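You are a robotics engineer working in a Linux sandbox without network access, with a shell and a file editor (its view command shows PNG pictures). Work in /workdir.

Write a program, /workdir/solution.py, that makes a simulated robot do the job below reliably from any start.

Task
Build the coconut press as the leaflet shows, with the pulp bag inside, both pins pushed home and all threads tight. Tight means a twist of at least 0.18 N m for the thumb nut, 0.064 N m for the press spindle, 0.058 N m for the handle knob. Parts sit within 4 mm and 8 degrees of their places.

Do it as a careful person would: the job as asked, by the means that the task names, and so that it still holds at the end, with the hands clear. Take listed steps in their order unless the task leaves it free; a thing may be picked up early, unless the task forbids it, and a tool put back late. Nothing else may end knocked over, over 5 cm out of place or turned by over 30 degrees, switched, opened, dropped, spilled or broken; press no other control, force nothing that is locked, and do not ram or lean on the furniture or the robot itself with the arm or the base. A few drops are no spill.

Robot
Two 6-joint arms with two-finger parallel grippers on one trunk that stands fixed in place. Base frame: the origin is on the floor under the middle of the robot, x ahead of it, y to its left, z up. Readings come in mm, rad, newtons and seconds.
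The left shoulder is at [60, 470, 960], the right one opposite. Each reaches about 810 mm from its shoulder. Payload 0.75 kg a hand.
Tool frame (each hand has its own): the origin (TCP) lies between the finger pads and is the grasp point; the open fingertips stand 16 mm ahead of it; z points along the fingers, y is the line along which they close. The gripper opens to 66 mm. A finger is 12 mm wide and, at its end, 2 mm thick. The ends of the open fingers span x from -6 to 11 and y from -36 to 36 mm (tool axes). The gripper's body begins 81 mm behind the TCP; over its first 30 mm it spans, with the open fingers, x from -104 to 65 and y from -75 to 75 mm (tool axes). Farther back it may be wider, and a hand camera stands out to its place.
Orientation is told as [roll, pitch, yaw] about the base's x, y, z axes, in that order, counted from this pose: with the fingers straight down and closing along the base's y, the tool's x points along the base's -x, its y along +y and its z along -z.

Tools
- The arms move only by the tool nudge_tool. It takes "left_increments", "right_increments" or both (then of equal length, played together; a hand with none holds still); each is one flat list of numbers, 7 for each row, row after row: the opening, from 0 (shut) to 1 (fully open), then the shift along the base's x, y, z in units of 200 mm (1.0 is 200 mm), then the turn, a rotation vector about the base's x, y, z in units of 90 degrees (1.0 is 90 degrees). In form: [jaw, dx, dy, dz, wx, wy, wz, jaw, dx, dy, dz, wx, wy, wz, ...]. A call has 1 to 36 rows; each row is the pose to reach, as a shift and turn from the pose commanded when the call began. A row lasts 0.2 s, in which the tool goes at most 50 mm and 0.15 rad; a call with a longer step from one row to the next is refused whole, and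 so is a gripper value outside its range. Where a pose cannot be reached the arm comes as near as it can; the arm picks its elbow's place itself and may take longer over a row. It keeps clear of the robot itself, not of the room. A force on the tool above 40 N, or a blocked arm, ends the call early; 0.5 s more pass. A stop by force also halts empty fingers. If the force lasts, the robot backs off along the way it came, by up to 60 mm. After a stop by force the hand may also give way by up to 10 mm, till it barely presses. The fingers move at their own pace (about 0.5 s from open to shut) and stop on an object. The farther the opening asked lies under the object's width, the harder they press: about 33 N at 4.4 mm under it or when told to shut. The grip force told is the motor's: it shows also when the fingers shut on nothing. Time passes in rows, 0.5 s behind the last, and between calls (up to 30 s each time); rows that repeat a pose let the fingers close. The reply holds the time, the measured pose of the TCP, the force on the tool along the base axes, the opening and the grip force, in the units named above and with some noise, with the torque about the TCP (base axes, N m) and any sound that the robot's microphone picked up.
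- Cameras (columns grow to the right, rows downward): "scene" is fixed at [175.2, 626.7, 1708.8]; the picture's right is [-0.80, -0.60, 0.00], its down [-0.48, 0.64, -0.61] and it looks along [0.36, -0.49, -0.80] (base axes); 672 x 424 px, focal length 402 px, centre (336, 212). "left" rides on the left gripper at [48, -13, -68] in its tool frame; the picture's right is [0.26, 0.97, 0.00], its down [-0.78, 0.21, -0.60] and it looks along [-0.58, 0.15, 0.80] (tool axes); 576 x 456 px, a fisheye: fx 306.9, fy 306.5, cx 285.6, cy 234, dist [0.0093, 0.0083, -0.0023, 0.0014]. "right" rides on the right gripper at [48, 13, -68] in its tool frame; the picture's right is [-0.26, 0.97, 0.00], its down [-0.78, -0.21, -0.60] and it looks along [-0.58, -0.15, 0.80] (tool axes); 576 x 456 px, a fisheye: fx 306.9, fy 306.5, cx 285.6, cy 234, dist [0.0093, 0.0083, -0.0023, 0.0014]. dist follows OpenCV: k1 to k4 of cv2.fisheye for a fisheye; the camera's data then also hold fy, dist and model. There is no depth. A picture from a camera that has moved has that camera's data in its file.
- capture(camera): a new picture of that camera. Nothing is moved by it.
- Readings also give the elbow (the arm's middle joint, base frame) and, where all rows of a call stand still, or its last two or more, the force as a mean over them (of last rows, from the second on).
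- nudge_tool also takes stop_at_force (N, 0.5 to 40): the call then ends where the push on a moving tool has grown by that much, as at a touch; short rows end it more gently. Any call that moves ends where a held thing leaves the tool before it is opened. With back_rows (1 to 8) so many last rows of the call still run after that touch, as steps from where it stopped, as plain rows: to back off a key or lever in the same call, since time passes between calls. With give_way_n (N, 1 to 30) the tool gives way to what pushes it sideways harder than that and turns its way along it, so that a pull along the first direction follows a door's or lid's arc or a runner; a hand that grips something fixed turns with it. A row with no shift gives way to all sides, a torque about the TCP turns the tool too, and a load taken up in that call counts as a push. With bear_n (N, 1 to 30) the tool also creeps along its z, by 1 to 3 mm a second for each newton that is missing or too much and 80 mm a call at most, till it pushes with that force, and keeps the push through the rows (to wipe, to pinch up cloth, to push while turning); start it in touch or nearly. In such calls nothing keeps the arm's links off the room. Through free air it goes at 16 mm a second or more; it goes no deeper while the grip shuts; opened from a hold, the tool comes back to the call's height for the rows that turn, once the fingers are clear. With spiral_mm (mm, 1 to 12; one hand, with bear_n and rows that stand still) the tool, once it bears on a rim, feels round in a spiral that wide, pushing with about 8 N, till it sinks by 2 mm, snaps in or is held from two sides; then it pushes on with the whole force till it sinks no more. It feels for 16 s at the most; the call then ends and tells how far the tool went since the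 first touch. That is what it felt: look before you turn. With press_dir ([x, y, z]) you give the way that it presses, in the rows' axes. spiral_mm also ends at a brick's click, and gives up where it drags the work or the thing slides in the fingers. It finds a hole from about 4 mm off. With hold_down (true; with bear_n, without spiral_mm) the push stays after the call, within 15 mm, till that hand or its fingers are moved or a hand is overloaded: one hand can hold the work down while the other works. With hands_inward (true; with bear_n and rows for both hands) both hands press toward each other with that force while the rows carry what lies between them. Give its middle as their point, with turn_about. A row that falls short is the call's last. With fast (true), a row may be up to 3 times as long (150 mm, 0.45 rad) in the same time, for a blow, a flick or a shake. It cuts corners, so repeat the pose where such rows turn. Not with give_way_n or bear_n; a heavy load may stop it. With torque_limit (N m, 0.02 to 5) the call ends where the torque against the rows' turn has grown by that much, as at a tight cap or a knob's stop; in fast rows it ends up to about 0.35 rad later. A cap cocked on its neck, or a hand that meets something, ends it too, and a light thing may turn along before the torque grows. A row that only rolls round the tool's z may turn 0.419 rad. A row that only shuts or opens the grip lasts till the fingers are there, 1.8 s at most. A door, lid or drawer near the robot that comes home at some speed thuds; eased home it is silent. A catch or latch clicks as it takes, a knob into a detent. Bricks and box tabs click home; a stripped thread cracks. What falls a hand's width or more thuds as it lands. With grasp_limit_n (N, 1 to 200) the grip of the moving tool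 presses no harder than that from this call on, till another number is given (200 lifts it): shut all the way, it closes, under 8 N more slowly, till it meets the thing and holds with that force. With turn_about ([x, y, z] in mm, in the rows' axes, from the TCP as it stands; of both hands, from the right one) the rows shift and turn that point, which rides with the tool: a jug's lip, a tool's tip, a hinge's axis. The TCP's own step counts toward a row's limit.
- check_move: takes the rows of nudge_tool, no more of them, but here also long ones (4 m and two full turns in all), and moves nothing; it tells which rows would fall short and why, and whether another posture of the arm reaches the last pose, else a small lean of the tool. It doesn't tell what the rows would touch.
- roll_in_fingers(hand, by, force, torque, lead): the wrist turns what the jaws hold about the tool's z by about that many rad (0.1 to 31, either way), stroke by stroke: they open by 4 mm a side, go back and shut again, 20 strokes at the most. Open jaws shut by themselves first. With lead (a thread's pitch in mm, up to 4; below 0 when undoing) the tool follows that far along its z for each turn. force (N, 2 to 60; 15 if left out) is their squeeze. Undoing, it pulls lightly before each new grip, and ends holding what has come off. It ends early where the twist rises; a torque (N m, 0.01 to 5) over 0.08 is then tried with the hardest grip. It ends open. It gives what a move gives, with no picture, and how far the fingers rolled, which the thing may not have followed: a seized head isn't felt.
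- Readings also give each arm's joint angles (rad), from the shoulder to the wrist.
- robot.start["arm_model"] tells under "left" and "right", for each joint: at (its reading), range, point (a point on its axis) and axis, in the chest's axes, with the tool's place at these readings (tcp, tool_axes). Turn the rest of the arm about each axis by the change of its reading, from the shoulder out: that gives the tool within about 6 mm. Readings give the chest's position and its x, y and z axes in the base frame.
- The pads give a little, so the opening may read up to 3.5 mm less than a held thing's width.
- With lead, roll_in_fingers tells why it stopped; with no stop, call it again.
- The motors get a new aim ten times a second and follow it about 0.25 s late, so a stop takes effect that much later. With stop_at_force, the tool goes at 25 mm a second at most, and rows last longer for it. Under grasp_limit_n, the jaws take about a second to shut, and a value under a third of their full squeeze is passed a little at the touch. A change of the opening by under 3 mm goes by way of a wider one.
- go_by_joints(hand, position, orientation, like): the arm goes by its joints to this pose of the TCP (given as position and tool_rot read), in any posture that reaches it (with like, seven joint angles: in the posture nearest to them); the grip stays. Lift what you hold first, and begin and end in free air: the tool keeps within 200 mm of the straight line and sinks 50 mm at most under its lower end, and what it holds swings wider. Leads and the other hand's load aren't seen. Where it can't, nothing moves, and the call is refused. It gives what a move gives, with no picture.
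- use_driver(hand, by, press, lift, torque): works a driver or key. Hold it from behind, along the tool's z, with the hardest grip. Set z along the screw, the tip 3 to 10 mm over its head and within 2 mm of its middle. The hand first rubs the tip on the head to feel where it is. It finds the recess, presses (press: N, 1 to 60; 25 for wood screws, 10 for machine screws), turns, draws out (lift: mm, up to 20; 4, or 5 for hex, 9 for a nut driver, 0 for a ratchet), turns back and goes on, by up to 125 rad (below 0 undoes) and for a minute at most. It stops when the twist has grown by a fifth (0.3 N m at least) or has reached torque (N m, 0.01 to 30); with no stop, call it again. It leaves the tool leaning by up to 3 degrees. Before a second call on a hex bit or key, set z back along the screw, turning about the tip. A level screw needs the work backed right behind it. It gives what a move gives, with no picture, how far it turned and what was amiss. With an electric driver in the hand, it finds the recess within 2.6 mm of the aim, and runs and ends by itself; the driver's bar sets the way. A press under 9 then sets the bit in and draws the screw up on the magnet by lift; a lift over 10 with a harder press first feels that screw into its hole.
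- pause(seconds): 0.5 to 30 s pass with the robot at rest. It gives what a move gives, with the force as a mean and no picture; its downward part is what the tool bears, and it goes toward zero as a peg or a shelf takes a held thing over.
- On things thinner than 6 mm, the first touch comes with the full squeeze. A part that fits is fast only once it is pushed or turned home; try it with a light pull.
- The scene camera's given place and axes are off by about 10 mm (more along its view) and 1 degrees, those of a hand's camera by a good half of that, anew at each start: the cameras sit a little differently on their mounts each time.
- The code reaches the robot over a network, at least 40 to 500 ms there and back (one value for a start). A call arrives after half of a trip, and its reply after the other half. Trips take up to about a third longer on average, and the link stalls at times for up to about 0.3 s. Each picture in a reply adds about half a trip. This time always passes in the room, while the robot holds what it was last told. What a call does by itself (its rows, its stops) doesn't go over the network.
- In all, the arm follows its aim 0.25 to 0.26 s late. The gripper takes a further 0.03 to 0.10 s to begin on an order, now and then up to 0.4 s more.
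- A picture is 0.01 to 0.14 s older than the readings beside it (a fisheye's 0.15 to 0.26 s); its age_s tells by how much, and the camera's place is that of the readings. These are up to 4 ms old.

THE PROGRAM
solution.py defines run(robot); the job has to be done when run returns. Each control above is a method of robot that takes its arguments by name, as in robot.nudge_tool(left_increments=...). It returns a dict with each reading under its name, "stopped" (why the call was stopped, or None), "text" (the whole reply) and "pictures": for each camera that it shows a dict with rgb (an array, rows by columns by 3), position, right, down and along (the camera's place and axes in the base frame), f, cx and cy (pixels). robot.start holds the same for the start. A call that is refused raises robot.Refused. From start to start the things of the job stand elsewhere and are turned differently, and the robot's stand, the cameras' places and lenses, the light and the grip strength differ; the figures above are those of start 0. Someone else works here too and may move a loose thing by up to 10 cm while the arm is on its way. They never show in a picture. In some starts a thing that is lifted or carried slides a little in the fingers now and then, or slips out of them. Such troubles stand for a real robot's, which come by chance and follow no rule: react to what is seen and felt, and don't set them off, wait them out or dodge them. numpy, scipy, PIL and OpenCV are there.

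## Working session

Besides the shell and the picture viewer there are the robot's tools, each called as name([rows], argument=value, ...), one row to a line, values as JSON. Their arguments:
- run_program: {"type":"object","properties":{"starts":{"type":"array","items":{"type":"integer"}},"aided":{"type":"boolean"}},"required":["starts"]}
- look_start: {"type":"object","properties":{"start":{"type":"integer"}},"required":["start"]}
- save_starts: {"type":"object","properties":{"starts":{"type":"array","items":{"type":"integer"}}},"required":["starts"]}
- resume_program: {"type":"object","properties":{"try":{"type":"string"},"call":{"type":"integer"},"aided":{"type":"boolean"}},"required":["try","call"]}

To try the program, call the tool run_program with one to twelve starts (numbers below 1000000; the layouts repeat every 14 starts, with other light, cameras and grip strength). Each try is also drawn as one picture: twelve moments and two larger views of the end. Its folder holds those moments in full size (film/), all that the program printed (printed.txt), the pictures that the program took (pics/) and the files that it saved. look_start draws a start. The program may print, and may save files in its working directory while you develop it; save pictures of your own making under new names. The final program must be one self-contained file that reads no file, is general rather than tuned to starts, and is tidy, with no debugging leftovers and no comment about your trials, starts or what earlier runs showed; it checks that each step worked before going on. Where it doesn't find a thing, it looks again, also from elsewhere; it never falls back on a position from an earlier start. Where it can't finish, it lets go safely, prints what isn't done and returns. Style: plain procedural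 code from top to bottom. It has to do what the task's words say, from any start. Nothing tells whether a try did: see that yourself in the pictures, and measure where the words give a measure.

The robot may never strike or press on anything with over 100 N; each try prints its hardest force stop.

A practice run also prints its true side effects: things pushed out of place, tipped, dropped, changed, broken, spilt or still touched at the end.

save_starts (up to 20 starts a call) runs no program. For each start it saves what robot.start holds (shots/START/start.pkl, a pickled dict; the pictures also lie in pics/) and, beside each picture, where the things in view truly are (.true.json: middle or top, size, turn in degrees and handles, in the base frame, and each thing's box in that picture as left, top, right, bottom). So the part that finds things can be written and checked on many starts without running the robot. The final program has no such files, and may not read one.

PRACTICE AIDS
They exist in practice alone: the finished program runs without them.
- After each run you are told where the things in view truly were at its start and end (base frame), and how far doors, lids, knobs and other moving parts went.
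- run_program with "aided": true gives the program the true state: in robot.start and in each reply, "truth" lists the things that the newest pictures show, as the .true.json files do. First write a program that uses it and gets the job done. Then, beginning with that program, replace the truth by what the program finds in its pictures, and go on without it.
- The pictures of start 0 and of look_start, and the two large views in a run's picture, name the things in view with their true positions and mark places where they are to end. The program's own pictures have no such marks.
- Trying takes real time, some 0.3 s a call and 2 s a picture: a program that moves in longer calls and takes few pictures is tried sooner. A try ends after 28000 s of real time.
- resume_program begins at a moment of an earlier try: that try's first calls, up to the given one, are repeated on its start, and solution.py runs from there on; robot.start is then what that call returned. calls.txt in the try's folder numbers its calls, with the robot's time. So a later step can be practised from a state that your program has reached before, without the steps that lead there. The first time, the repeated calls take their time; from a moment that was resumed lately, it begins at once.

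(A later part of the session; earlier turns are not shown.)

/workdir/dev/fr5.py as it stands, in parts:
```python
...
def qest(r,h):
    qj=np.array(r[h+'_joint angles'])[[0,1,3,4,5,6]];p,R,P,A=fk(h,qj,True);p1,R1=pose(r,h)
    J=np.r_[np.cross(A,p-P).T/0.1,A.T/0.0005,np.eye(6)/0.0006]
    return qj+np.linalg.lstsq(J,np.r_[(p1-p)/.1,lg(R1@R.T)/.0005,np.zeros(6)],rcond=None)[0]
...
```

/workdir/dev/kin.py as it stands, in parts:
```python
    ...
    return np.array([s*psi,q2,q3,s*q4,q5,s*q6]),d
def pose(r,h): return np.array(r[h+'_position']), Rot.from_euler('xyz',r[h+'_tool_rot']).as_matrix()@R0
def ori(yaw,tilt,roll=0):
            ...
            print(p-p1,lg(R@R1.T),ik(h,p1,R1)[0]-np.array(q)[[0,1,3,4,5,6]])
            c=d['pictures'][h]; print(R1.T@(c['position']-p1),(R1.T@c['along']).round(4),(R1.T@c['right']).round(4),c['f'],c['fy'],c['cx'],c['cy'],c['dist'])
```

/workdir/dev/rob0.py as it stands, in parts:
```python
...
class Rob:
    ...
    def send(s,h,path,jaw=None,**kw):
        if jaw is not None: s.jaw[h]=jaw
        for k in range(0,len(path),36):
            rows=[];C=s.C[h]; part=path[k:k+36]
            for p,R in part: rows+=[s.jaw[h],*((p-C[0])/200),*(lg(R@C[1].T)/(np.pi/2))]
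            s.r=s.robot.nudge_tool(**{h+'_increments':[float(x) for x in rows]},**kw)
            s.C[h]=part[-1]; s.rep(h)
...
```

View /workdir/pics/a.png

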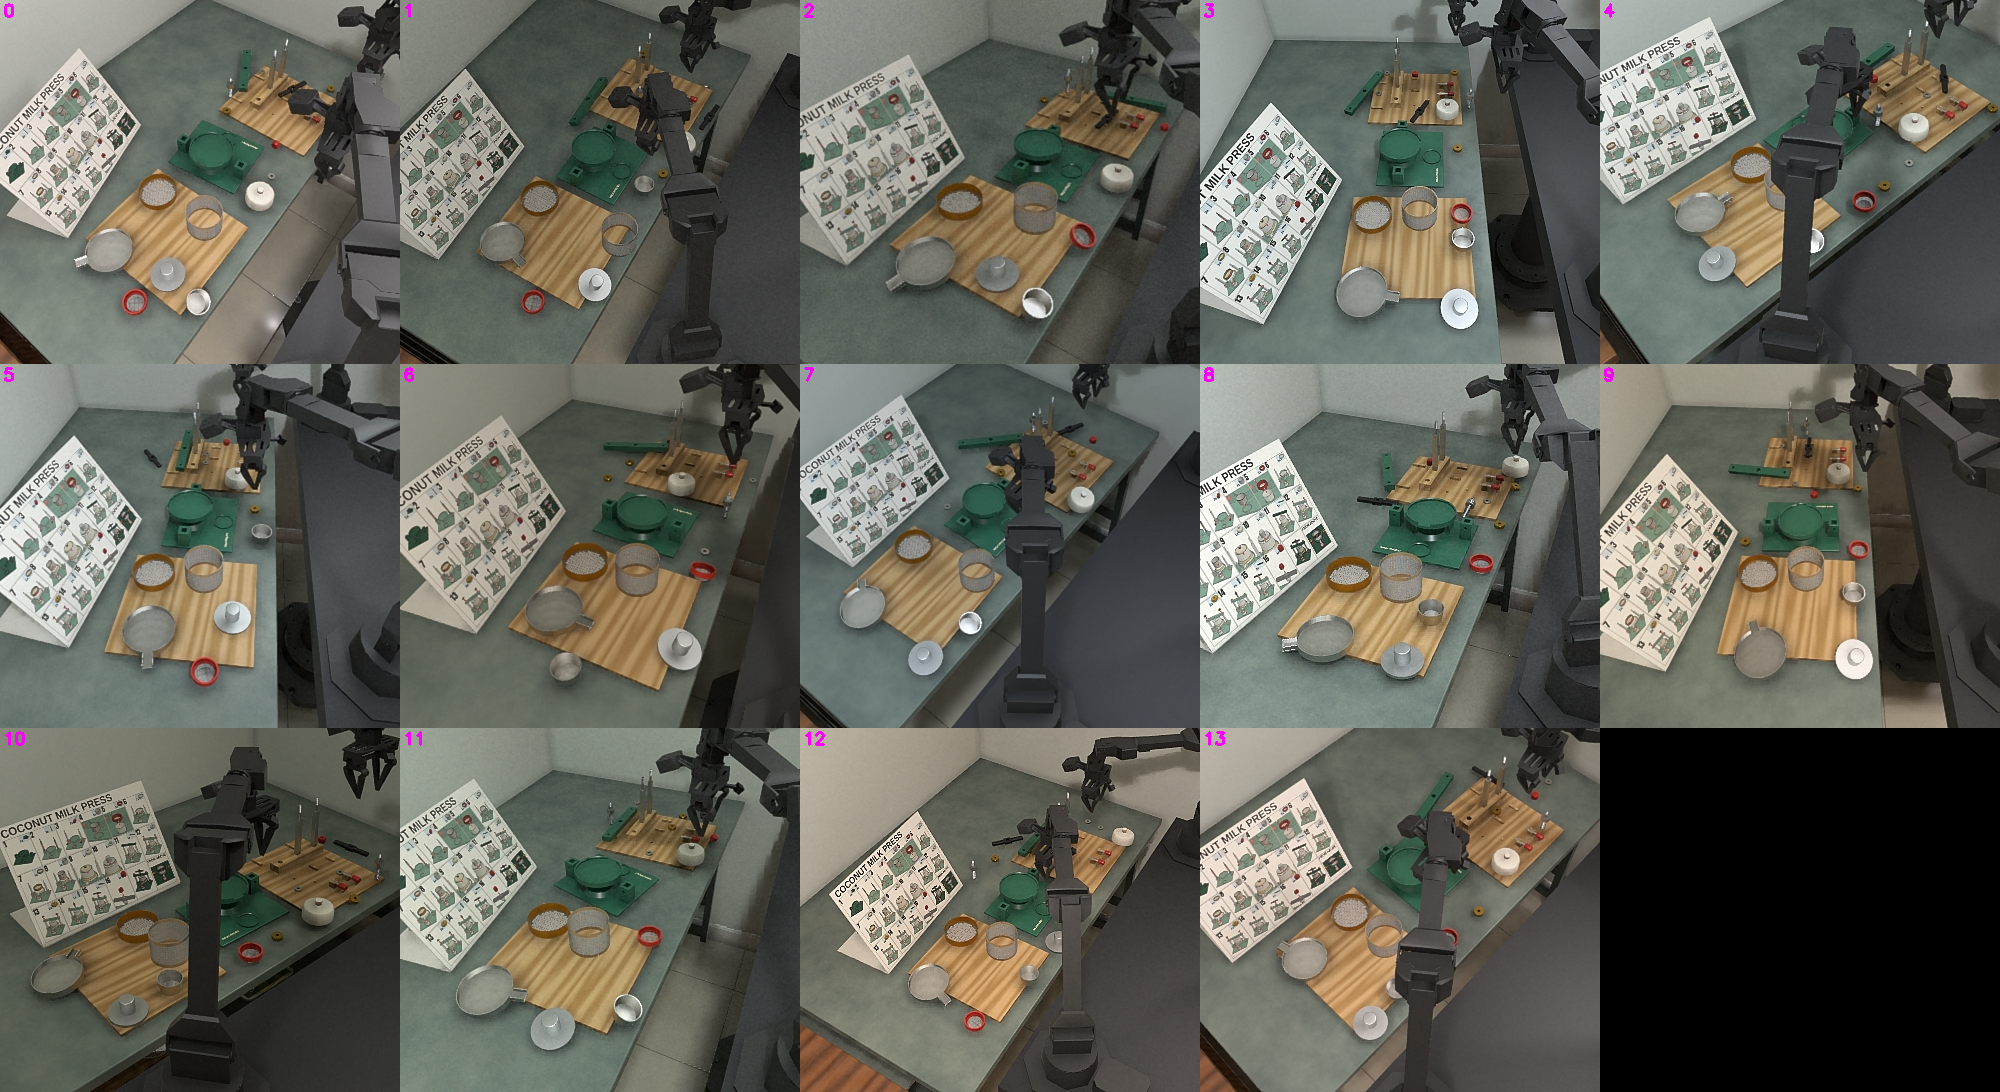

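```bash
mkdir -p /workdir/src && cd /workdir/src && cat > a_core.py <<'E'
"""Build the coconut press with two arms, guided by the two hand cameras.

Lengths are in mm, angles in rad, poses are 4 x 4 matrices. The arms are read with an error of some degrees, so one
Kalman filter keeps the errors of both arms and the poses of all parts, fed by fitting edge models to the pictures.
"""
import cv2
import numpy as np
from scipy.spatial.transform import Rotation

HANDS = ('left', 'right')
OTHER = {'left': 'right', 'right': 'left'}
SIDE = {'left': -1, 'right': 1}
SHOULDER = {'left': np.array([60., 470, 960]), 'right': np.array([60., -470, 960])}
ELBOW_OFFSET, LINK, WRIST_TO_TCP, FULL_OPEN = 59.55, 300., 199.74, 66.
JOINT_LOW = np.array([-0.9, -1.3, 0.2, -2.3, 0.28, -2.9])
JOINT_HIGH = np.array([1.7, 1.15, 2.85, 2.3, 2.08, 2.9])
JOINT_STIFFNESS = np.array([200., 265, 227, 78, 37, 10.4]) * 1000
REACH = 594.
TABLE = 740.
DEG = np.pi / 180
UP = np.array([0., 0, 1])
inv, norm = np.linalg.inv, np.linalg.norm

RIG = {}
ARM = {}
PART = {}
FILTER = {}


class Failed(Exception):
    """A step did not work."""


def note(*words):  #DEV
    pass  #DEV


# ---------------------------------------------------------------- poses and kinematics

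def shift(v):
    v = np.asarray(v, float)
    T = np.tile(np.eye(4), v.shape[:-1] + (1, 1))
    T[..., :3, 3] = v
    return T


def turn(axis, angle):
    angle = np.asarray(angle, float)
    T = np.tile(np.eye(4), angle.shape + (1, 1))
    i, j = (axis + 1) % 3, (axis + 2) % 3
    T[..., i, i] = T[..., j, j] = np.cos(angle)
    T[..., j, i] = np.sin(angle)
    T[..., i, j] = -T[..., j, i]
    return T


def spin(vector):
    T = np.eye(4)
    T[:3, :3] = cv2.Rodrigues(np.array(vector, float))[0]
    return T


def apply(T, points):
    """Points (n x 3) carried by one pose or by a stack of poses."""
    return points @ np.swapaxes(T[..., :3, :3], -1, -2) + T[..., None, :3, 3]


def at(T, point):
    return T[..., :3, :3] @ np.asarray(point, float) + T[..., :3, 3]


def twisted(T, twist):
    """The pose shifted by twist[:3] and turned about its own origin by twist[3:]."""
    out = spin(twist[3:]) @ T
    out[:3, 3] = T[:3, 3] + twist[:3]
    return out


def twist_between(A, B):
    return np.r_[B[:3, 3] - A[:3, 3], Rotation.from_matrix(B[:3, :3] @ A[:3, :3].T).as_rotvec()]


def lever(offset):
    """Matrix that turns a twist about one point into the same twist about a point that far off."""
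    M = np.eye(6)
    M[:3, 3:] = np.cross(np.eye(3), offset).T
    return M


def tool_pose(point, heading, tilt, roll=0.):
    """Fingers down, then leant by tilt so that they point toward heading."""
    return shift(point) @ turn(2, heading) @ turn(1, -np.asarray(tilt)) @ turn(2, roll) @ turn(1, np.pi)


def frames(h, q):
    """The frames of the six joints and of the tool."""
    s = SIDE[h]
    out = [shift(SHOULDER[h]) @ turn(2, s * q[..., 0])]
    out.append(out[-1] @ turn(1, q[..., 1]))
    out.append(out[-1] @ shift((ELBOW_OFFSET, 0, LINK)) @ turn(1, q[..., 2] - np.pi / 2))
    out.append(out[-1] @ shift((LINK, 0, 0)) @ turn(0, s * q[..., 3]))
    out.append(out[-1] @ turn(1, q[..., 4]))
    out.append(out[-1] @ turn(0, s * q[..., 5]))
    out.append(out[-1] @ shift((WRIST_TO_TCP, 0, 0)) @ turn(1, np.pi / 2))
    return out


def forward(h, q):
    return frames(h, q)[6]


def inverse(h, T):
    """Joint angles for tool poses, and how far the wrist then is from the shoulder."""
    wrist = T[..., :3, 3] - WRIST_TO_TCP * T[..., :3, 2] - SHOULDER[h]
    far, upper, crook = norm(wrist, axis=-1), np.hypot(ELBOW_OFFSET, LINK), np.arctan2(ELBOW_OFFSET, LINK)
    waist = np.arctan2(wrist[..., 1], wrist[..., 0])
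    bend = np.arccos(np.clip((far ** 2 - upper ** 2 - LINK ** 2) / (2 * upper * LINK), -1, 1))
    shoulder = np.arccos(wrist[..., 2] / far) - np.arctan2(LINK * np.sin(bend), upper + LINK * np.cos(bend)) - crook
    M = turn(1, np.pi / 2 - shoulder - bend - crook) @ turn(2, -waist) @ T @ turn(1, -np.pi / 2)
    s = SIDE[h]
    return np.stack([s * waist, shoulder, bend + crook, s * np.arctan2(M[..., 1, 0], -M[..., 2, 0]),
                     np.arccos(np.clip(M[..., 0, 0], -1, 1)), s * np.arctan2(M[..., 0, 1], M[..., 0, 2])], -1), far


def jacobian(h, q, point):
    """Twist of the hand about the point, per joint angle."""
    F = frames(h, q)
    s = SIDE[h]
    axes = np.array([s * F[0][:3, 2], F[1][:3, 1], F[2][:3, 1], s * F[3][:3, 0], F[4][:3, 1], s * F[5][:3, 0]])
    return np.r_[np.cross(axes, point - np.array([T[:3, 3] for T in F[:6]])).T, axes.T]


# ---------------------------------------------------------------- talking to the robot

def take_reply(reply):
    """Keep a reply; the coarse joint readings are refined by the finer reading of the tool's pose."""
    RIG['reply'] = reply
    for h in HANDS:
        q = np.delete(reply[h + '_joint angles'], 2)
        read = shift(reply[h + '_position']) @ turn(1, np.pi)
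        read[:3, :3] = Rotation.from_euler('xyz', reply[h + '_tool_rot']).as_matrix() @ read[:3, :3]
        T = forward(h, q)
        weight = np.repeat([10., 2000], 3)
        rows = np.r_[jacobian(h, q, T[:3, 3]) * weight[:, None], 1600 * np.eye(6)]
        q = q + np.linalg.lstsq(rows, np.r_[twist_between(T, read) * weight, np.zeros(6)], rcond=None)[0]
        ARM[h].update(read=q, width=reply[h + '_width'])


def joint_error(h):
    """What the true joint angles have beyond their readings."""
    x = FILTER['x'][ARM[h]['slot']]
    return x[6:12] + x[12:]


def joints(h):
    return ARM[h]['read'] + joint_error(h)


def tool(h):
    return forward(h, joints(h))


def lead(h, q, way):
    """How far the command must be ahead of joints that move in the given directions, against sag and friction."""
    F = frames(h, q)
    out = [(T[:3, 3] - SHOULDER[h]) @ F[0][:3, 0] / 1e6 for T in (F[2], F[3], F[6])]
    load = np.dot(out, (0.35, 0.45, 0.2))
    sag = np.array([0, 64 * load, 22 * (0.6 * out[1] + 0.4 * out[2] - out[0]), 0, 16 * (out[2] - out[1]), 0])
    friction = np.array([0.0026, 0.008 + 30 * load, 0.006, 0.003, 0.004, 0.003])
    learnt = ARM[h]['learnt']
    return learnt[0] - sag + way * (friction + learnt[1])


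def send(h, path, still=1, extra=None, free=False, **options):
    """Play joint readings to be reached, one a row. extra adds to the commands; a free move teaches the lead."""
    arm = ARM[h]
    commands, travel = [], np.zeros(6)
    for k, q in enumerate(path):
        step = q - arm['aim']
        way = np.clip(arm['way'] + step / 0.0006, -1, 1)
        more = 0 if extra is None else extra[k]
        if k == 0 and np.abs(way - arm['way'])[:3].max() > 0.9:
            commands.append(arm['aim'] + lead(h, q, way))
        travel = np.where(travel * step >= 0, travel + step, step)
        commands.append(q + lead(h, q, way) + more)
        arm.update(aim=q, way=way)
    poses = [arm['command']]
    for T in forward(h, np.array(commands + commands[-1:] * still)):
        last, gap = poses[-1], twist_between(poses[-1], T)
        count = int(max(norm(gap[:3]) / 49, norm(gap[3:]) / 0.148)) + 1
        poses += [twisted(last, gap * (i + 1) / count) for i in range(count)]
    for first in range(1, len(poses), 36):
        batch = poses[first:first + 36]
        rows = [np.r_[arm['jaw'] / FULL_OPEN, twist_between(arm['command'], T) / np.repeat([200, np.pi / 2], 3)]
                for T in batch]
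        take_reply(RIG['robot'].nudge_tool(**{h + '_increments': np.ravel(rows).tolist()}, **options))
        arm['command'] = batch[-1]
        if RIG['reply']['stopped']:
            note('STOPPED', RIG['reply']['stopped'])  #DEV
            arm.update(command=forward(h, arm['read']), aim=arm['read'], way=np.zeros(6))
            return False
    if free:
        miss = np.clip(arm['aim'] - arm['read'], -0.02, 0.02) * (np.abs(travel) > 0.008)
        arm['learnt'] += np.outer((0.35, 0.2), (0.5, 1, 0.7, 0.3, 0.5, 0.3)) * np.array([miss, miss * arm['way']])
    return True


def joint_line(h, start, end, pace=1.):
    """Joint angles from start to end, one a row, easing in and out."""
    probe = forward(h, np.linspace(start, end, 9))
    steps = np.array([twist_between(A, B) for A, B in zip(probe, probe[1:])])
    rows = 8 * max(norm(steps[:, :3], axis=1).max() / 44, norm(steps[:, 3:], axis=1).max() / 0.138) / pace
    weights = np.r_[0.5, np.ones(int(rows)), 0.5, 0.15]
    return start + np.outer(np.cumsum(weights) / weights.sum(), end - start)


def set_jaw(h, opening, force=200):
    """Open or shut the fingers; the arm keeps its command."""
    ARM[h]['jaw'] = min(opening, FULL_OPEN)
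    rows = [ARM[h]['jaw'] / FULL_OPEN, 0, 0, 0, 0, 0, 0] * 2
    take_reply(RIG['robot'].nudge_tool(**{h + '_increments': rows}, grasp_limit_n=force))


def start_up(robot):
    """Set up the state, and give each arm a command that is known exactly."""
    cv2.setNumThreads(1)
    RIG.update(robot=robot, random=np.random.default_rng(0))
    PART.clear()
    spread = np.tile(np.r_[4, 4, 6, [0.01] * 3, [0.014] * 3, [0.04] * 3, JOINT_PLAY], 2)
    FILTER.update(x=np.zeros(36), cov=np.diag(spread ** 2))
    for k, h in enumerate(HANDS):
        ARM[h] = dict(slot=np.arange(18) + 18 * k, jaw=FULL_OPEN, way=np.zeros(6), learnt=np.zeros((2, 6)),
                      seen_from=np.zeros(6))
    take_reply(robot.start)
    for h in HANDS:
        T = shift((0, 0, 10)) @ forward(h, ARM[h]['read'])
        angles = Rotation.from_matrix((T @ turn(1, np.pi))[:3, :3]).as_euler('xyz')
        take_reply(robot.go_by_joints(hand=h, position=T[:3, 3].tolist(), orientation=angles.tolist()))
        ARM[h].update(command=T, aim=ARM[h]['read'])


E
cat > ../dev/harness.py <<'E'
"""dev wrapper: logs calls, streams replies to calls.pkl, saves checkpoints"""
import os,sys
os.environ['OMP_NUM_THREADS']=os.environ['OPENBLAS_NUM_THREADS']='1'
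import glob,types,pickle,time,numpy as np,cv2,traceback
np.set_printoptions(precision=1,suppress=True,linewidth=220)
def source(): return ''.join(open(f).read() for f in sorted(glob.glob('/workdir/src/[a-y]_*.py')))
def load(path=None):
    m=types.ModuleType('sol');sys.modules['sol']=m
    if path: open(path,'w').write(source());exec(compile(source(),os.path.abspath(path),'exec'),m.__dict__)
    else:
        for f in sorted(glob.glob('/workdir/src/[a-y]_*.py')): exec(compile(open(f).read(),f,'exec'),m.__dict__)
    return m
def fmt(a): return ' '.join('%.2f'%x if isinstance(x,(float,np.floating)) else str(x) for x in a)
class Tap:
    def __init__(s,robot,S):
        s.robot=robot;s.start=robot.start;s.Refused=robot.Refused;s.f=open('calls.pkl','wb');s.n=0;s.log=open('log.txt','w');s.t=robot.start.get('t',0);s.S=S;s.truth=robot.start.get('truth')
        s.put('start',{},robot.start);S.note=s.note
    def note(s,*a): print('%d %.0f'%(s.n,s.t),fmt(a),file=s.log,flush=True)
    def put(s,name,kw,r):
        r=dict(r);r['pictures']={c:{**p,'rgb':cv2.imencode('.png',p['rgb'])[1]} for c,p in (r.get('pictures') or {}).items()}
        pickle.dump((name,kw,r),s.f);s.f.flush()
    def __getattr__(s,name):
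        def call(**kw):
            r=getattr(s.robot,name)(**kw);s.n+=1;s.t=r.get('t',s.t);s.truth=r.get('truth',s.truth);s.put(name,kw,r);return r
        return call
    def checkpoint(s,tag):
        S=s.S;os.makedirs('ck',exist_ok=True);s.note('CHECKPOINT',tag,'cpu',time.process_time())
        pickle.dump(({k:v for k,v in S.RIG.items() if k!='robot'},S.ARM,S.PART,S.FILTER),open(f'ck/{s.n}.pkl','wb'))
def restore(S,path,robot):
    for d,v in zip((S.RIG,S.ARM,S.PART,S.FILTER),pickle.load(open(path,'rb'))): d.clear();d.update(v)
    S.RIG['robot']=robot
def rundir(run): return glob.glob(f'/workdir/runs/{run}')[0]
def calls(run,decode=True):
    with open(rundir(run)+'/calls.pkl','rb') as f:
        while True:
            try: name,kw,r=pickle.load(f)
            except Exception: return
            if decode:
                for p in r['pictures'].values(): p['rgb']=cv2.imdecode(p['rgb'],1)
            yield name,kw,r
class Replay:
    """feeds recorded replies back; moves are matched loosely, captures in order"""
    class Refused(Exception): pass
    class End(BaseException): pass
    def __init__(s,run,S,n=0):
        s.L=list(calls(run,False));s.n=n;s.start=s.get(n);S.note=lambda *a:print(s.n,fmt(a))
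    def get(s,n):
        r=dict(s.L[n][2]);r['pictures']={c:{**p,'rgb':cv2.imdecode(p['rgb'],1)} for c,p in r['pictures'].items()};s.truth=r.get('truth');return r
    def __getattr__(s,name):
        def call(**kw):
            s.n+=1
            if s.n>=len(s.L) or s.L[s.n][0]!=name: raise s.End(f'diverged at {s.n}: {name}')
            return s.get(s.n)
        return call
E
cat > b_tmp.py <<'E'
JOINT_PLAY = np.array([2., 2, 2.5, 4, 4, 6]) / 1000
# x, y of the right hand's TCP, its height, heading, tilt and roll in degrees; the left hand mirrors them
SURVEY = [(330, -250, 1040, 0, 0, 0), (290, -70, 1010, 10, -10, 0), (420, -100, 1000, 70, 8, -25),
          (550, -120, 1010, 35, 22, -10), (550, -280, 1010, 0, 5, 0), (540, -450, 1010, 0, 0, -15),
          (400, -460, 1010, 90, -15, -90), (270, -470, 980, 0, -12, 0), (390, -420, 1000, 90, 22, 0),
          (580, -340, 1010, 0, 18, 160), (500, -110, 1010, 40, 25, 150), (350, -190, 960, 90, 0, 0)]
E
cd /workdir; python3 - <<'E'
import sys;sys.path.insert(0,'dev')
from harness import *
S=load()
for x,y,z,a,t,r in S.SURVEY:
    q,d=S.inverse('right',S.tool_pose((x,y,z),a*S.DEG,t*S.DEG,r*S.DEG));print((q*100).round(),d.round())
E
cat > solution.py <<'E'
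import sys; sys.path.insert(0,'/workdir/dev')
from harness import *
def run(robot):
    S=load('sol.py');tap=Tap(robot,S);S.start_up(tap)
    def go(h,x,y,z,a,t,r):
        s=S.SIDE[h];q=S.inverse(h,S.tool_pose((x,s*y,z),s*a*S.DEG,t*S.DEG,s*r*S.DEG))[0]
        S.send(h,S.joint_line(h,S.ARM[h]['aim'],q),still=2,free=True);tap.note(h,(S.ARM[h]['read']-q)*1e3,S.ARM[h]['learnt'].ravel()*1e3)
    go('left',260,-430,1030,0,0,0)
    for h in('right','left'):
        for v in S.SURVEY: go(h,*v);tap.capture(camera=h)
        go(h,260,-430,1030,0,0,0)
        for w in(45,25): S.set_jaw(h,w);tap.capture(camera=h)
E
```

```text
[ 68.  -3. 168.  -0. 150.  68.] 447.0
[ 99.  45. 111.  13. 170.  83.] 544.0
[ 78.  48. 110.   6. 144.  -1.] 546.0
[ 62.  65.  81.  -0. 130.  19.] 577.0
[ 38.  56.  92.  -3. 158.  38.] 567.0
[  4.  44. 113.  -0. 158.  30.] 541.0
[ 18.  -3. 179. -26. 143.  22.] 422.0
[  0. -31. 218.   0. 148.   0.] 331.0
[  -8.   -6.  189.   39.  136. -174.] 400.0
[  28.   42.  118.   -9.  124. -250.] 533.0
[  68.   45.  116.    1.  109. -263.] 536.0
[ 77.  19. 166.   0. 129. -80.] 450.0
```

run_program(starts=[14,15,16,17,18,19,20,21,22,23,24,25], aided=true)

```text
start 14: the program ran to its end; ended at 96 s after 61 calls; force stops 0; side effects: none; picture: runs/009_start14/film.png
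truly, at the start (base frame, mm): press base middle [609.0, 31.0, 775.0], turned 7.0 degrees; square column middle [626.0, -292.0, 839.0], turned -90.0 degrees; locking pin middle [451.0, -262.0, 766.0], turned -90.0 degrees; thick washer middle [700.0, -364.0, 753.0], turned -147.0 degrees; square column middle [626.0, -362.0, 839.0], turned -90.0 degrees; locking pin middle [451.0, -318.0, 766.0], turned -90.0 degrees; thick washer middle [435.0, -2.0, 743.0], turned 174.0 degrees; milk cup middle [381.0, 415.0, 762.0], turned -155.0 degrees; little sieve middle [497.0, 500.0, 752.0], turned 132.0 degrees; spouted pan middle [643.0, 458.0, 759.0], turned 151.0 degrees; drain dish middle [654.0, 244.0, 763.0], turned -90.0 degrees; perforated barrel middle [494.0, 241.0, 785.0], turned 2.0 degrees; pulp bag middle [423.0, 84.0, 767.0], turned -179.0 degrees; pressure disc middle [481.0, 403.0, 770.0], turned -90.0 degrees; cross bar middle [753.0, -333.0, 755.0], turned -60.0 degrees; turning handle middle [564.0, -341.0, 764.0], turned 71.0 degrees
truly, at the end (base frame, mm): press base middle [609.0, 31.0, 775.0], turned 7.0 degrees; square column middle [626.0, -292.0, 839.0], turned -90.0 degrees; locking pin middle [451.0, -262.0, 766.0], turned -90.0 degrees; thick washer middle [700.0, -364.0, 753.0], turned -147.0 degrees; square column middle [626.0, -362.0, 839.0], turned -90.0 degrees; locking pin middle [451.0, -318.0, 766.0], turned -90.0 degrees; thick washer middle [435.0, -2.0, 743.0], turned 174.0 degrees; milk cup middle [381.0, 415.0, 762.0], turned -155.0 degrees; little sieve middle [497.0, 500.0, 752.0], turned 132.0 degrees; spouted pan middle [643.0, 458.0, 759.0], turned 151.0 degrees; drain dish middle [654.0, 244.0, 763.0], turned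 -90.0 degrees; perforated barrel middle [494.0, 241.0, 785.0], turned 2.0 degrees; pulp bag middle [423.0, 84.0, 767.0], turned -179.0 degrees; pressure disc middle [481.0, 403.0, 770.0], turned -90.0 degrees; cross bar middle [753.0, -333.0, 755.0], turned -60.0 degrees; turning handle middle [564.0, -341.0, 764.0], turned 71.0 degrees

start 15: the program ran to its end; ended at 98 s after 61 calls; force stops 0; side effects: none; picture: runs/009_start15/film.png
truly, at the start (base frame, mm): press base middle [516.0, 42.0, 775.0], turned -90.0 degrees; square column middle [576.0, -292.0, 839.0], turned -90.0 degrees; locking pin middle [401.0, -262.0, 766.0], turned -90.0 degrees; thick washer middle [373.0, -406.0, 750.0], turned -167.0 degrees; square column middle [576.0, -362.0, 839.0], turned -90.0 degrees; locking pin middle [401.0, -318.0, 766.0], turned -90.0 degrees; thick washer middle [387.0, -299.0, 753.0], turned -89.0 degrees; milk cup middle [369.0, 61.0, 756.0], turned -83.0 degrees; little sieve middle [451.0, 500.0, 752.0], turned -160.0 degrees; spouted pan middle [601.0, 409.0, 759.0], turned -106.0 degrees; drain dish middle [604.0, 244.0, 763.0], turned -90.0 degrees; perforated barrel middle [349.0, 245.0, 785.0], turned -161.0 degrees; pulp bag middle [335.0, -128.0, 776.0], turned 160.0 degrees; pressure disc middle [339.0, 385.0, 769.0], turned 7.0 degrees; cross bar middle [680.0, -151.0, 755.0], turned -85.0 degrees; turning handle middle [311.0, -288.0, 746.0], turned 86.0 degrees
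truly, at the end (base frame, mm): press base middle [516.0, 42.0, 775.0], turned -90.0 degrees; square column middle [576.0, -292.0, 839.0], turned -90.0 degrees; locking pin middle [401.0, -262.0, 766.0], turned -90.0 degrees; thick washer middle [373.0, -406.0, 750.0], turned -167.0 degrees; square column middle [576.0, -362.0, 839.0], turned -90.0 degrees; locking pin middle [401.0, -318.0, 766.0], turned -90.0 degrees; thick washer middle [387.0, -299.0, 753.0], turned -89.0 degrees; milk cup middle [369.0, 61.0, 756.0], turned -83.0 degrees; little sieve middle [451.0, 500.0, 752.0], turned -160.0 degrees; spouted pan middle [601.0, 409.0, 759.0], turned -106.0 degrees; drain dish middle [604.0, 244.0, 763.0], turned -90.0 degrees; perforated barrel middle [349.0, 245.0, 785.0], turned -161.0 degrees; pulp bag middle [335.0, -128.0, 776.0], turned 160.0 degrees; pressure disc middle [339.0, 385.0, 769.0], turned 7.0 degrees; cross bar middle [680.0, -151.0, 755.0], turned -85.0 degrees; turning handle middle [311.0, -288.0, 746.0], turned 86.0 degrees

start 16: the program ran to its end; ended at 93 s after 61 calls; force stops 0; side effects: none; picture: runs/009_start16/film.png
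truly, at the start (base frame, mm): press base middle [514.0, 15.0, 775.0], turned -88.0 degrees; square column middle [576.0, -292.0, 839.0], turned -90.0 degrees; locking pin middle [401.0, -262.0, 766.0], turned -90.0 degrees; thick washer middle [398.0, -417.0, 743.0], turned -69.0 degrees; square column middle [576.0, -362.0, 839.0], turned -90.0 degrees; locking pin middle [401.0, -318.0, 766.0], turned -90.0 degrees; thick washer middle [470.0, -277.0, 753.0], turned 84.0 degrees; milk cup middle [329.0, 419.0, 761.0], turned -155.0 degrees; little sieve middle [331.0, 216.0, 758.0], turned 79.0 degrees; spouted pan middle [568.0, 454.0, 757.0], turned 162.0 degrees; drain dish middle [613.0, 265.0, 763.0], turned -154.0 degrees; perforated barrel middle [445.0, 214.0, 785.0], turned 123.0 degrees; pulp bag middle [340.0, -14.0, 767.0], turned -152.0 degrees; pressure disc middle [431.0, 388.0, 770.0], turned -91.0 degrees; cross bar middle [446.0, -425.0, 753.0], turned -176.0 degrees; turning handle middle [466.0, -264.0, 762.0], turned 82.0 degrees
truly, at the end (base frame, mm): press base middle [514.0, 15.0, 775.0], turned -88.0 degrees; square column middle [576.0, -292.0, 839.0], turned -90.0 degrees; locking pin middle [401.0, -262.0, 766.0], turned -90.0 degrees; square column middle [576.0, -362.0, 839.0], turned -90.0 degrees; locking pin middle [401.0, -318.0, 766.0], turned -90.0 degrees; milk cup middle [329.0, 419.0, 761.0], turned -155.0 degrees; little sieve middle [331.0, 216.0, 758.0], turned 79.0 degrees; spouted pan middle [568.0, 454.0, 757.0], turned 162.0 degrees; drain dish middle [613.0, 265.0, 763.0], turned -154.0 degrees; perforated barrel middle [445.0, 214.0, 785.0], turned 123.0 degrees; pulp bag middle [340.0, -14.0, 767.0],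 turned -152.0 degrees; pressure disc middle [431.0, 388.0, 770.0], turned -91.0 degrees; cross bar middle [446.0, -425.0, 753.0], turned -176.0 degrees; turning handle middle [466.0, -264.0, 762.0], turned 82.0 degrees; thumb nut middle [690.0, -286.0, 747.0], turned 54.0 degrees; thumb nut middle [635.0, -438.0, 747.0], turned 52.0 degrees

start 17: the program ran to its end; ended at 89 s after 61 calls; force stops 0; side effects: none; picture: runs/009_start17/film.png
truly, at the start (base frame, mm): press base middle [511.0, 28.0, 775.0], turned -90.0 degrees; square column middle [576.0, -292.0, 839.0], turned -90.0 degrees; locking pin middle [401.0, -262.0, 766.0], turned -90.0 degrees; thick washer middle [643.0, -270.0, 753.0], turned 51.0 degrees; square column middle [576.0, -362.0, 839.0], turned -90.0 degrees; locking pin middle [401.0, -318.0, 766.0], turned -90.0 degrees; thick washer middle [624.0, -394.0, 753.0], turned 145.0 degrees; milk cup middle [369.0, 319.0, 766.0], turned -1.0 degrees; little sieve middle [367.0, 240.0, 762.0], turned -59.0 degrees; spouted pan middle [591.0, 455.0, 759.0], turned -96.0 degrees; drain dish middle [605.0, 248.0, 763.0], turned -89.0 degrees; perforated barrel middle [479.0, 239.0, 785.0], turned -89.0 degrees; pulp bag middle [398.0, -174.0, 777.0], turned -90.0 degrees; pressure disc middle [382.0, 482.0, 766.0], turned 61.0 degrees; cross bar middle [693.0, -266.0, 760.0], turned 65.0 degrees; turning handle middle [491.0, -176.0, 756.0], turned -116.0 degrees
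truly, at the end (base frame, mm): press base middle [511.0, 28.0, 775.0], turned -90.0 degrees; square column middle [576.0, -292.0, 839.0], turned -90.0 degrees; locking pin middle [401.0, -262.0, 766.0], turned -90.0 degrees; thick washer middle [643.0, -270.0, 753.0], turned 51.0 degrees; square column middle [576.0, -362.0, 839.0], turned -90.0 degrees; locking pin middle [401.0, -318.0, 766.0], turned -90.0 degrees; thick washer middle [624.0, -394.0, 753.0], turned 145.0 degrees; milk cup middle [369.0, 319.0, 766.0], turned -1.0 degrees; little sieve middle [367.0, 240.0, 762.0], turned -59.0 degrees; spouted pan middle [591.0, 455.0, 759.0], turned -96.0 degrees; drain dish middle [605.0, 248.0, 763.0], turned -89.0 degrees; perforated barrel middle [479.0, 239.0, 785.0], turned -89.0 degrees; pulp bag middle [398.0, -174.0, 777.0], turned -90.0 degrees; pressure disc middle [382.0, 482.0, 766.0], turned 61.0 degrees; cross bar middle [693.0, -266.0, 760.0], turned 65.0 degrees; turning handle middle [491.0, -176.0, 756.0], turned -116.0 degrees

start 18: the program ran to its end; ended at 101 s after 61 calls; force stops 0; side effects: none; picture: runs/009_start18/film.png
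truly, at the start (base frame, mm): press base middle [526.0, -8.0, 775.0], turned 95.0 degrees; square column middle [526.0, -342.0, 839.0], turned -90.0 degrees; locking pin middle [351.0, -312.0, 766.0], turned -90.0 degrees; thick washer middle [301.0, -116.0, 743.0], turned -62.0 degrees; square column middle [526.0, -412.0, 839.0], turned -90.0 degrees; locking pin middle [351.0, -368.0, 766.0], turned -90.0 degrees; thick washer middle [434.0, -337.0, 753.0], turned -33.0 degrees; milk cup middle [281.0, 238.0, 762.0], turned 0.0 degrees; little sieve middle [283.0, 64.0, 752.0], turned -45.0 degrees; spouted pan middle [518.0, 361.0, 759.0], turned -2.0 degrees; drain dish middle [554.0, 194.0, 763.0], turned -90.0 degrees; perforated barrel middle [428.0, 188.0, 785.0], turned -90.0 degrees; pulp bag middle [364.0, -201.0, 777.0], turned -7.0 degrees; pressure disc middle [384.0, 425.0, 767.0], turned 130.0 degrees; cross bar middle [650.0, -320.0, 749.0], turned 95.0 degrees; turning handle middle [443.0, -422.0, 761.0], turned 133.0 degrees
truly, at the end (base frame, mm): press base middle [526.0, -8.0, 775.0], turned 95.0 degrees; square column middle [526.0, -342.0, 839.0], turned -90.0 degrees; locking pin middle [351.0, -312.0, 766.0], turned -90.0 degrees; thick washer middle [301.0, -116.0, 743.0], turned -62.0 degrees; square column middle [526.0, -412.0, 839.0], turned -90.0 degrees; locking pin middle [351.0, -368.0, 766.0], turned -90.0 degrees; thick washer middle [434.0, -337.0, 753.0], turned -33.0 degrees; milk cup middle [281.0, 238.0, 762.0], turned 0.0 degrees; little sieve middle [283.0, 64.0, 752.0], turned -45.0 degrees; spouted pan middle [518.0, 361.0, 759.0], turned -2.0 degrees; drain dish middle [554.0, 194.0, 763.0], turned -90.0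 degrees; perforated barrel middle [428.0, 188.0, 785.0], turned -90.0 degrees; pulp bag middle [364.0, -201.0, 777.0], turned -7.0 degrees; pressure disc middle [384.0, 425.0, 767.0], turned 130.0 degrees; cross bar middle [650.0, -320.0, 749.0], turned 95.0 degrees; turning handle middle [443.0, -422.0, 761.0], turned 133.0 degrees

start 19: the program ran to its end; ended at 101 s after 61 calls; force stops 0; side effects: none; picture: runs/009_start19/film.png
truly, at the start (base frame, mm): press base middle [461.0, 28.0, 775.0], turned -91.0 degrees; square column middle [526.0, -292.0, 839.0], turned -90.0 degrees; locking pin middle [351.0, -262.0, 766.0], turned -90.0 degrees; thick washer middle [488.0, -262.0, 753.0], turned -33.0 degrees; square column middle [526.0, -362.0, 839.0], turned -90.0 degrees; locking pin middle [351.0, -318.0, 766.0], turned -90.0 degrees; thick washer middle [490.0, -317.0, 753.0], turned 41.0 degrees; milk cup middle [288.0, 76.0, 756.0], turned -21.0 degrees; little sieve middle [395.0, 482.0, 752.0], turned 21.0 degrees; spouted pan middle [526.0, 415.0, 759.0], turned -170.0 degrees; drain dish middle [554.0, 244.0, 763.0], turned -90.0 degrees; perforated barrel middle [428.0, 238.0, 785.0], turned -90.0 degrees; pulp bag middle [372.0, -162.0, 777.0], turned -35.0 degrees; pressure disc middle [349.0, 347.0, 770.0], turned -81.0 degrees; cross bar middle [570.0, -315.0, 766.0], turned 90.0 degrees; turning handle middle [682.0, -279.0, 746.0], turned -51.0 degrees
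truly, at the end (base frame, mm): press base middle [461.0, 28.0, 775.0], turned -91.0 degrees; square column middle [526.0, -292.0, 839.0], turned -90.0 degrees; locking pin middle [351.0, -262.0, 766.0], turned -90.0 degrees; thick washer middle [488.0, -262.0, 753.0], turned -33.0 degrees; square column middle [526.0, -362.0, 839.0], turned -90.0 degrees; locking pin middle [351.0, -318.0, 766.0], turned -90.0 degrees; thick washer middle [490.0, -317.0, 753.0], turned 41.0 degrees; milk cup middle [288.0, 76.0, 756.0], turned -21.0 degrees; little sieve middle [395.0, 482.0, 752.0], turned 21.0 degrees; spouted pan middle [526.0, 415.0, 759.0], turned -170.0 degrees; drain dish middle [554.0, 244.0, 763.0], turned -90.0 degrees; perforated barrel middle [428.0, 238.0, 785.0], turned -90.0 degrees; pulp bag middle [372.0, -162.0, 777.0], turned -35.0 degrees; pressure disc middle [349.0, 347.0, 770.0], turned -81.0 degrees; cross bar middle [570.0, -315.0, 766.0], turned 90.0 degrees; turning handle middle [682.0, -279.0, 746.0], turned -51.0 degrees

start 20: the program ran to its end; ended at 107 s after 61 calls; force stops 0; side effects: none; picture: runs/009_start20/film.png
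truly, at the start (base frame, mm): press base middle [484.0, -22.0, 775.0], turned -3.0 degrees; square column middle [526.0, -342.0, 839.0], turned -90.0 degrees; locking pin middle [351.0, -312.0, 766.0], turned -90.0 degrees; thick washer middle [264.0, -345.0, 743.0], turned -70.0 degrees; square column middle [526.0, -412.0, 839.0], turned -90.0 degrees; locking pin middle [351.0, -368.0, 766.0], turned -90.0 degrees; thick washer middle [315.0, 26.0, 743.0], turned 141.0 degrees; milk cup middle [458.0, 446.0, 756.0], turned -69.0 degrees; little sieve middle [300.0, 110.0, 757.0], turned -171.0 degrees; spouted pan middle [534.0, 340.0, 759.0], turned -90.0 degrees; drain dish middle [554.0, 194.0, 763.0], turned -90.0 degrees; perforated barrel middle [428.0, 188.0, 785.0], turned -90.0 degrees; pulp bag middle [448.0, -198.0, 777.0], turned -130.0 degrees; pressure disc middle [285.0, 317.0, 768.0], turned -8.0 degrees; cross bar middle [659.0, -367.0, 761.0], turned -171.0 degrees; turning handle middle [337.0, -484.0, 753.0], turned -82.0 degrees
truly, at the end (base frame, mm): press base middle [484.0, -22.0, 775.0], turned -3.0 degrees; square column middle [526.0, -342.0, 839.0], turned -90.0 degrees; locking pin middle [351.0, -312.0, 766.0], turned -90.0 degrees; thick washer middle [264.0, -345.0, 743.0], turned -70.0 degrees; square column middle [526.0, -412.0, 839.0], turned -90.0 degrees; locking pin middle [351.0, -368.0, 766.0], turned -90.0 degrees; thick washer middle [315.0, 26.0, 743.0], turned 141.0 degrees; milk cup middle [458.0, 446.0, 756.0], turned -69.0 degrees; little sieve middle [300.0, 110.0, 757.0], turned -171.0 degrees; spouted pan middle [534.0, 340.0, 759.0], turned -90.0 degrees; drain dish middle [554.0, 194.0, 763.0],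 turned -90.0 degrees; perforated barrel middle [428.0, 188.0, 785.0], turned -90.0 degrees; pulp bag middle [448.0, -198.0, 777.0], turned -130.0 degrees; pressure disc middle [285.0, 317.0, 768.0], turned -8.0 degrees; cross bar middle [659.0, -367.0, 761.0], turned -171.0 degrees; turning handle middle [337.0, -484.0, 753.0], turned -82.0 degrees

start 21: the program ran to its end; ended at 94 s after 61 calls; force stops 0; side effects: none; picture: runs/009_start21/film.png
truly, at the start (base frame, mm): press base middle [511.0, 28.0, 775.0], turned -90.0 degrees; square column middle [576.0, -292.0, 839.0], turned -90.0 degrees; locking pin middle [401.0, -262.0, 766.0], turned -90.0 degrees; thick washer middle [651.0, 78.0, 743.0], turned 94.0 degrees; square column middle [576.0, -362.0, 839.0], turned -90.0 degrees; locking pin middle [401.0, -318.0, 766.0], turned -90.0 degrees; thick washer middle [644.0, -433.0, 743.0], turned 124.0 degrees; milk cup middle [330.0, 350.0, 761.0], turned 45.0 degrees; little sieve middle [362.0, 28.0, 752.0], turned -24.0 degrees; spouted pan middle [590.0, 467.0, 760.0], turned 49.0 degrees; drain dish middle [612.0, 258.0, 763.0], turned -87.0 degrees; perforated barrel middle [409.0, 224.0, 785.0], turned -96.0 degrees; pulp bag middle [331.0, -176.0, 775.0], turned 62.0 degrees; pressure disc middle [359.0, 480.0, 767.0], turned -66.0 degrees; cross bar middle [727.0, -227.0, 755.0], turned -136.0 degrees; turning handle middle [550.0, -448.0, 752.0], turned -109.0 degrees
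truly, at the end (base frame, mm): press base middle [511.0, 28.0, 775.0], turned -90.0 degrees; square column middle [576.0, -292.0, 839.0], turned -90.0 degrees; locking pin middle [401.0, -262.0, 766.0], turned -90.0 degrees; thick washer middle [651.0, 78.0, 743.0], turned 94.0 degrees; square column middle [576.0, -362.0, 839.0], turned -90.0 degrees; locking pin middle [401.0, -318.0, 766.0], turned -90.0 degrees; thick washer middle [644.0, -433.0, 743.0], turned 124.0 degrees; milk cup middle [330.0, 350.0, 761.0], turned 45.0 degrees; little sieve middle [362.0, 28.0, 752.0], turned -24.0 degrees; spouted pan middle [590.0, 467.0, 760.0], turned 49.0 degrees; drain dish middle [612.0, 258.0, 763.0], turned -87.0 degrees; perforated barrel middle [409.0, 224.0, 785.0], turned -96.0 degrees; pulp bag middle [331.0, -176.0, 775.0], turned 62.0 degrees; pressure disc middle [359.0, 480.0, 767.0], turned -66.0 degrees; cross bar middle [727.0, -227.0, 755.0], turned -136.0 degrees; turning handle middle [550.0, -448.0, 752.0], turned -109.0 degrees

start 22: the program ran to its end; ended at 107 s after 61 calls; force stops 0; side effects: none; picture: runs/009_start22/film.png
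truly, at the start (base frame, mm): press base middle [491.0, 23.0, 775.0], turned -179.0 degrees; square column middle [576.0, -292.0, 839.0], turned -90.0 degrees; locking pin middle [401.0, -262.0, 766.0], turned -90.0 degrees; thick washer middle [390.0, -197.0, 753.0], turned 106.0 degrees; square column middle [576.0, -362.0, 839.0], turned -90.0 degrees; locking pin middle [401.0, -318.0, 766.0], turned -90.0 degrees; thick washer middle [546.0, -128.0, 753.0], turned -147.0 degrees; milk cup middle [384.0, 306.0, 766.0], turned -90.0 degrees; little sieve middle [331.0, 92.0, 752.0], turned -3.0 degrees; spouted pan middle [575.0, 449.0, 759.0], turned 124.0 degrees; drain dish middle [604.0, 244.0, 763.0], turned -90.0 degrees; perforated barrel middle [478.0, 238.0, 785.0], turned -90.0 degrees; pulp bag middle [353.0, -395.0, 777.0], turned 31.0 degrees; pressure disc middle [396.0, 441.0, 770.0], turned -54.0 degrees; cross bar middle [719.0, -266.0, 754.0], turned -65.0 degrees; turning handle middle [682.0, -101.0, 746.0], turned 6.0 degrees
truly, at the end (base frame, mm): press base middle [491.0, 23.0, 775.0], turned -179.0 degrees; square column middle [576.0, -292.0, 839.0], turned -90.0 degrees; locking pin middle [401.0, -262.0, 766.0], turned -90.0 degrees; thick washer middle [390.0, -197.0, 753.0], turned 106.0 degrees; square column middle [576.0, -362.0, 839.0], turned -90.0 degrees; locking pin middle [401.0, -318.0, 766.0], turned -90.0 degrees; thick washer middle [546.0, -128.0, 753.0], turned -147.0 degrees; milk cup middle [384.0, 306.0, 766.0], turned -90.0 degrees; little sieve middle [331.0, 92.0, 752.0], turned -3.0 degrees; spouted pan middle [575.0, 449.0, 759.0], turned 124.0 degrees; drain dish middle [604.0, 244.0, 763.0], turned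 -90.0 degrees; perforated barrel middle [478.0, 238.0, 785.0], turned -90.0 degrees; pulp bag middle [353.0, -395.0, 777.0], turned 31.0 degrees; pressure disc middle [396.0, 441.0, 770.0], turned -54.0 degrees; cross bar middle [719.0, -266.0, 754.0], turned -65.0 degrees; turning handle middle [682.0, -101.0, 746.0], turned 6.0 degrees

start 23: the program ran to its end; ended at 102 s after 61 calls; force stops 0; side effects: none; picture: runs/009_start23/film.png
truly, at the start (base frame, mm): press base middle [505.0, 53.0, 775.0], turned 3.0 degrees; square column middle [576.0, -292.0, 839.0], turned -90.0 degrees; locking pin middle [401.0, -262.0, 766.0], turned -90.0 degrees; thick washer middle [614.0, -345.0, 753.0], turned -163.0 degrees; square column middle [576.0, -362.0, 839.0], turned -90.0 degrees; locking pin middle [401.0, -318.0, 766.0], turned -90.0 degrees; thick washer middle [543.0, -130.0, 753.0], turned -179.0 degrees; milk cup middle [354.0, 299.0, 766.0], turned -129.0 degrees; little sieve middle [336.0, 146.0, 752.0], turned 168.0 degrees; spouted pan middle [570.0, 442.0, 759.0], turned 24.0 degrees; drain dish middle [604.0, 244.0, 763.0], turned -90.0 degrees; perforated barrel middle [478.0, 238.0, 785.0], turned -90.0 degrees; pulp bag middle [398.0, -174.0, 777.0], turned -90.0 degrees; pressure disc middle [352.0, 457.0, 769.0], turned 161.0 degrees; cross bar middle [672.0, -178.0, 763.0], turned 169.0 degrees; turning handle middle [511.0, -327.0, 764.0], turned -90.0 degrees
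truly, at the end (base frame, mm): press base middle [505.0, 53.0, 775.0], turned 3.0 degrees; square column middle [576.0, -292.0, 839.0], turned -90.0 degrees; locking pin middle [401.0, -262.0, 766.0], turned -90.0 degrees; square column middle [576.0, -362.0, 839.0], turned -90.0 degrees; locking pin middle [401.0, -318.0, 766.0], turned -90.0 degrees; thick washer middle [543.0, -130.0, 753.0], turned -179.0 degrees; milk cup middle [354.0, 299.0, 766.0], turned -129.0 degrees; little sieve middle [336.0, 146.0, 752.0], turned 168.0 degrees; spouted pan middle [570.0, 442.0, 759.0], turned 24.0 degrees; drain dish middle [604.0, 244.0, 763.0], turned -90.0 degrees; perforated barrel middle [478.0, 238.0, 785.0], turned -90.0 degrees; pulp bag middle [398.0, -174.0, 777.0], turned -90.0 degrees; pressure disc middle [352.0, 457.0, 769.0], turned 161.0 degrees; cross bar middle [672.0, -178.0, 763.0], turned 169.0 degrees; turning handle middle [511.0, -327.0, 764.0], turned -90.0 degrees; thumb nut middle [331.0, -124.0, 747.0], turned 2.0 degrees

start 24: the program ran to its end; ended at 105 s after 61 calls; force stops 0; side effects: none; picture: runs/009_start24/film.png
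truly, at the start (base frame, mm): press base middle [516.0, 14.0, 775.0], turned -92.0 degrees; square column middle [576.0, -292.0, 839.0], turned -90.0 degrees; locking pin middle [401.0, -262.0, 766.0], turned -90.0 degrees; thick washer middle [444.0, -327.0, 753.0], turned 120.0 degrees; square column middle [576.0, -362.0, 839.0], turned -90.0 degrees; locking pin middle [401.0, -318.0, 766.0], turned -90.0 degrees; thick washer middle [465.0, -180.0, 753.0], turned 62.0 degrees; milk cup middle [384.0, 306.0, 766.0], turned -90.0 degrees; little sieve middle [352.0, 100.0, 752.0], turned 178.0 degrees; spouted pan middle [587.0, 463.0, 758.0], turned 30.0 degrees; drain dish middle [604.0, 244.0, 763.0], turned -90.0 degrees; perforated barrel middle [478.0, 238.0, 785.0], turned -90.0 degrees; pulp bag middle [347.0, -124.0, 777.0], turned -100.0 degrees; pressure disc middle [386.0, 414.0, 770.0], turned -71.0 degrees; cross bar middle [721.0, -179.0, 754.0], turned 125.0 degrees; turning handle middle [520.0, -469.0, 746.0], turned -175.0 degrees
truly, at the end (base frame, mm): press base middle [516.0, 14.0, 775.0], turned -92.0 degrees; square column middle [576.0, -292.0, 839.0], turned -90.0 degrees; locking pin middle [401.0, -262.0, 766.0], turned -90.0 degrees; square column middle [576.0, -362.0, 839.0], turned -90.0 degrees; locking pin middle [401.0, -318.0, 766.0], turned -90.0 degrees; thick washer middle [465.0, -180.0, 753.0], turned 62.0 degrees; milk cup middle [384.0, 306.0, 766.0], turned -90.0 degrees; little sieve middle [352.0, 100.0, 752.0], turned 178.0 degrees; spouted pan middle [587.0, 463.0, 758.0], turned 30.0 degrees; drain dish middle [604.0, 244.0, 763.0], turned -90.0 degrees; perforated barrel middle [478.0, 238.0, 785.0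], turned -90.0 degrees; pulp bag middle [347.0, -124.0, 777.0], turned -100.0 degrees; pressure disc middle [386.0, 414.0, 770.0], turned -71.0 degrees; cross bar middle [721.0, -179.0, 754.0], turned 125.0 degrees; turning handle middle [520.0, -469.0, 746.0], turned -175.0 degrees; thumb nut middle [361.0, 4.0, 747.0], turned 152.0 degrees

start 25: the program ran to its end; ended at 99 s after 61 calls; force stops 0; side effects: none; picture: runs/009_start25/film.png
truly, at the start (base frame, mm): press base middle [603.0, 29.0, 775.0], turned -13.0 degrees; square column middle [626.0, -292.0, 839.0], turned -90.0 degrees; locking pin middle [451.0, -262.0, 766.0], turned -90.0 degrees; thick washer middle [544.0, -147.0, 753.0], turned -13.0 degrees; square column middle [626.0, -362.0, 839.0], turned -90.0 degrees; locking pin middle [451.0, -318.0, 766.0], turned -90.0 degrees; thick washer middle [717.0, -474.0, 743.0], turned -19.0 degrees; milk cup middle [379.0, 408.0, 762.0], turned -23.0 degrees; little sieve middle [409.0, 203.0, 762.0], turned 110.0 degrees; spouted pan middle [650.0, 471.0, 757.0], turned -75.0 degrees; drain dish middle [654.0, 244.0, 763.0], turned -90.0 degrees; perforated barrel middle [535.0, 261.0, 785.0], turned -174.0 degrees; pulp bag middle [420.0, -166.0, 777.0], turned 15.0 degrees; pressure disc middle [494.0, 493.0, 765.0], turned -118.0 degrees; cross bar middle [691.0, -262.0, 767.0], turned -90.0 degrees; turning handle middle [458.0, -461.0, 746.0], turned -68.0 degrees
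truly, at the end (base frame, mm): press base middle [603.0, 29.0, 775.0], turned -13.0 degrees; square column middle [626.0, -292.0, 839.0], turned -90.0 degrees; locking pin middle [451.0, -262.0, 766.0], turned -90.0 degrees; thick washer middle [544.0, -147.0, 753.0], turned -13.0 degrees; square column middle [626.0, -362.0, 839.0], turned -90.0 degrees; locking pin middle [451.0, -318.0, 766.0], turned -90.0 degrees; thick washer middle [717.0, -474.0, 743.0], turned -19.0 degrees; milk cup middle [379.0, 408.0, 762.0], turned -23.0 degrees; little sieve middle [409.0, 203.0, 762.0], turned 110.0 degrees; spouted pan middle [650.0, 471.0, 757.0], turned -75.0 degrees; drain dish middle [654.0, 244.0, 763.0], turned -90.0 degrees; perforated barrel middle [535.0, 261.0, 785.0], turned -174.0 degrees; pulp bag middle [420.0, -166.0, 777.0], turned 15.0 degrees; pressure disc middle [494.0, 493.0, 765.0], turned -118.0 degrees; cross bar middle [691.0, -262.0, 767.0], turned -90.0 degrees; turning handle middle [458.0, -461.0, 746.0], turned -68.0 degrees
```

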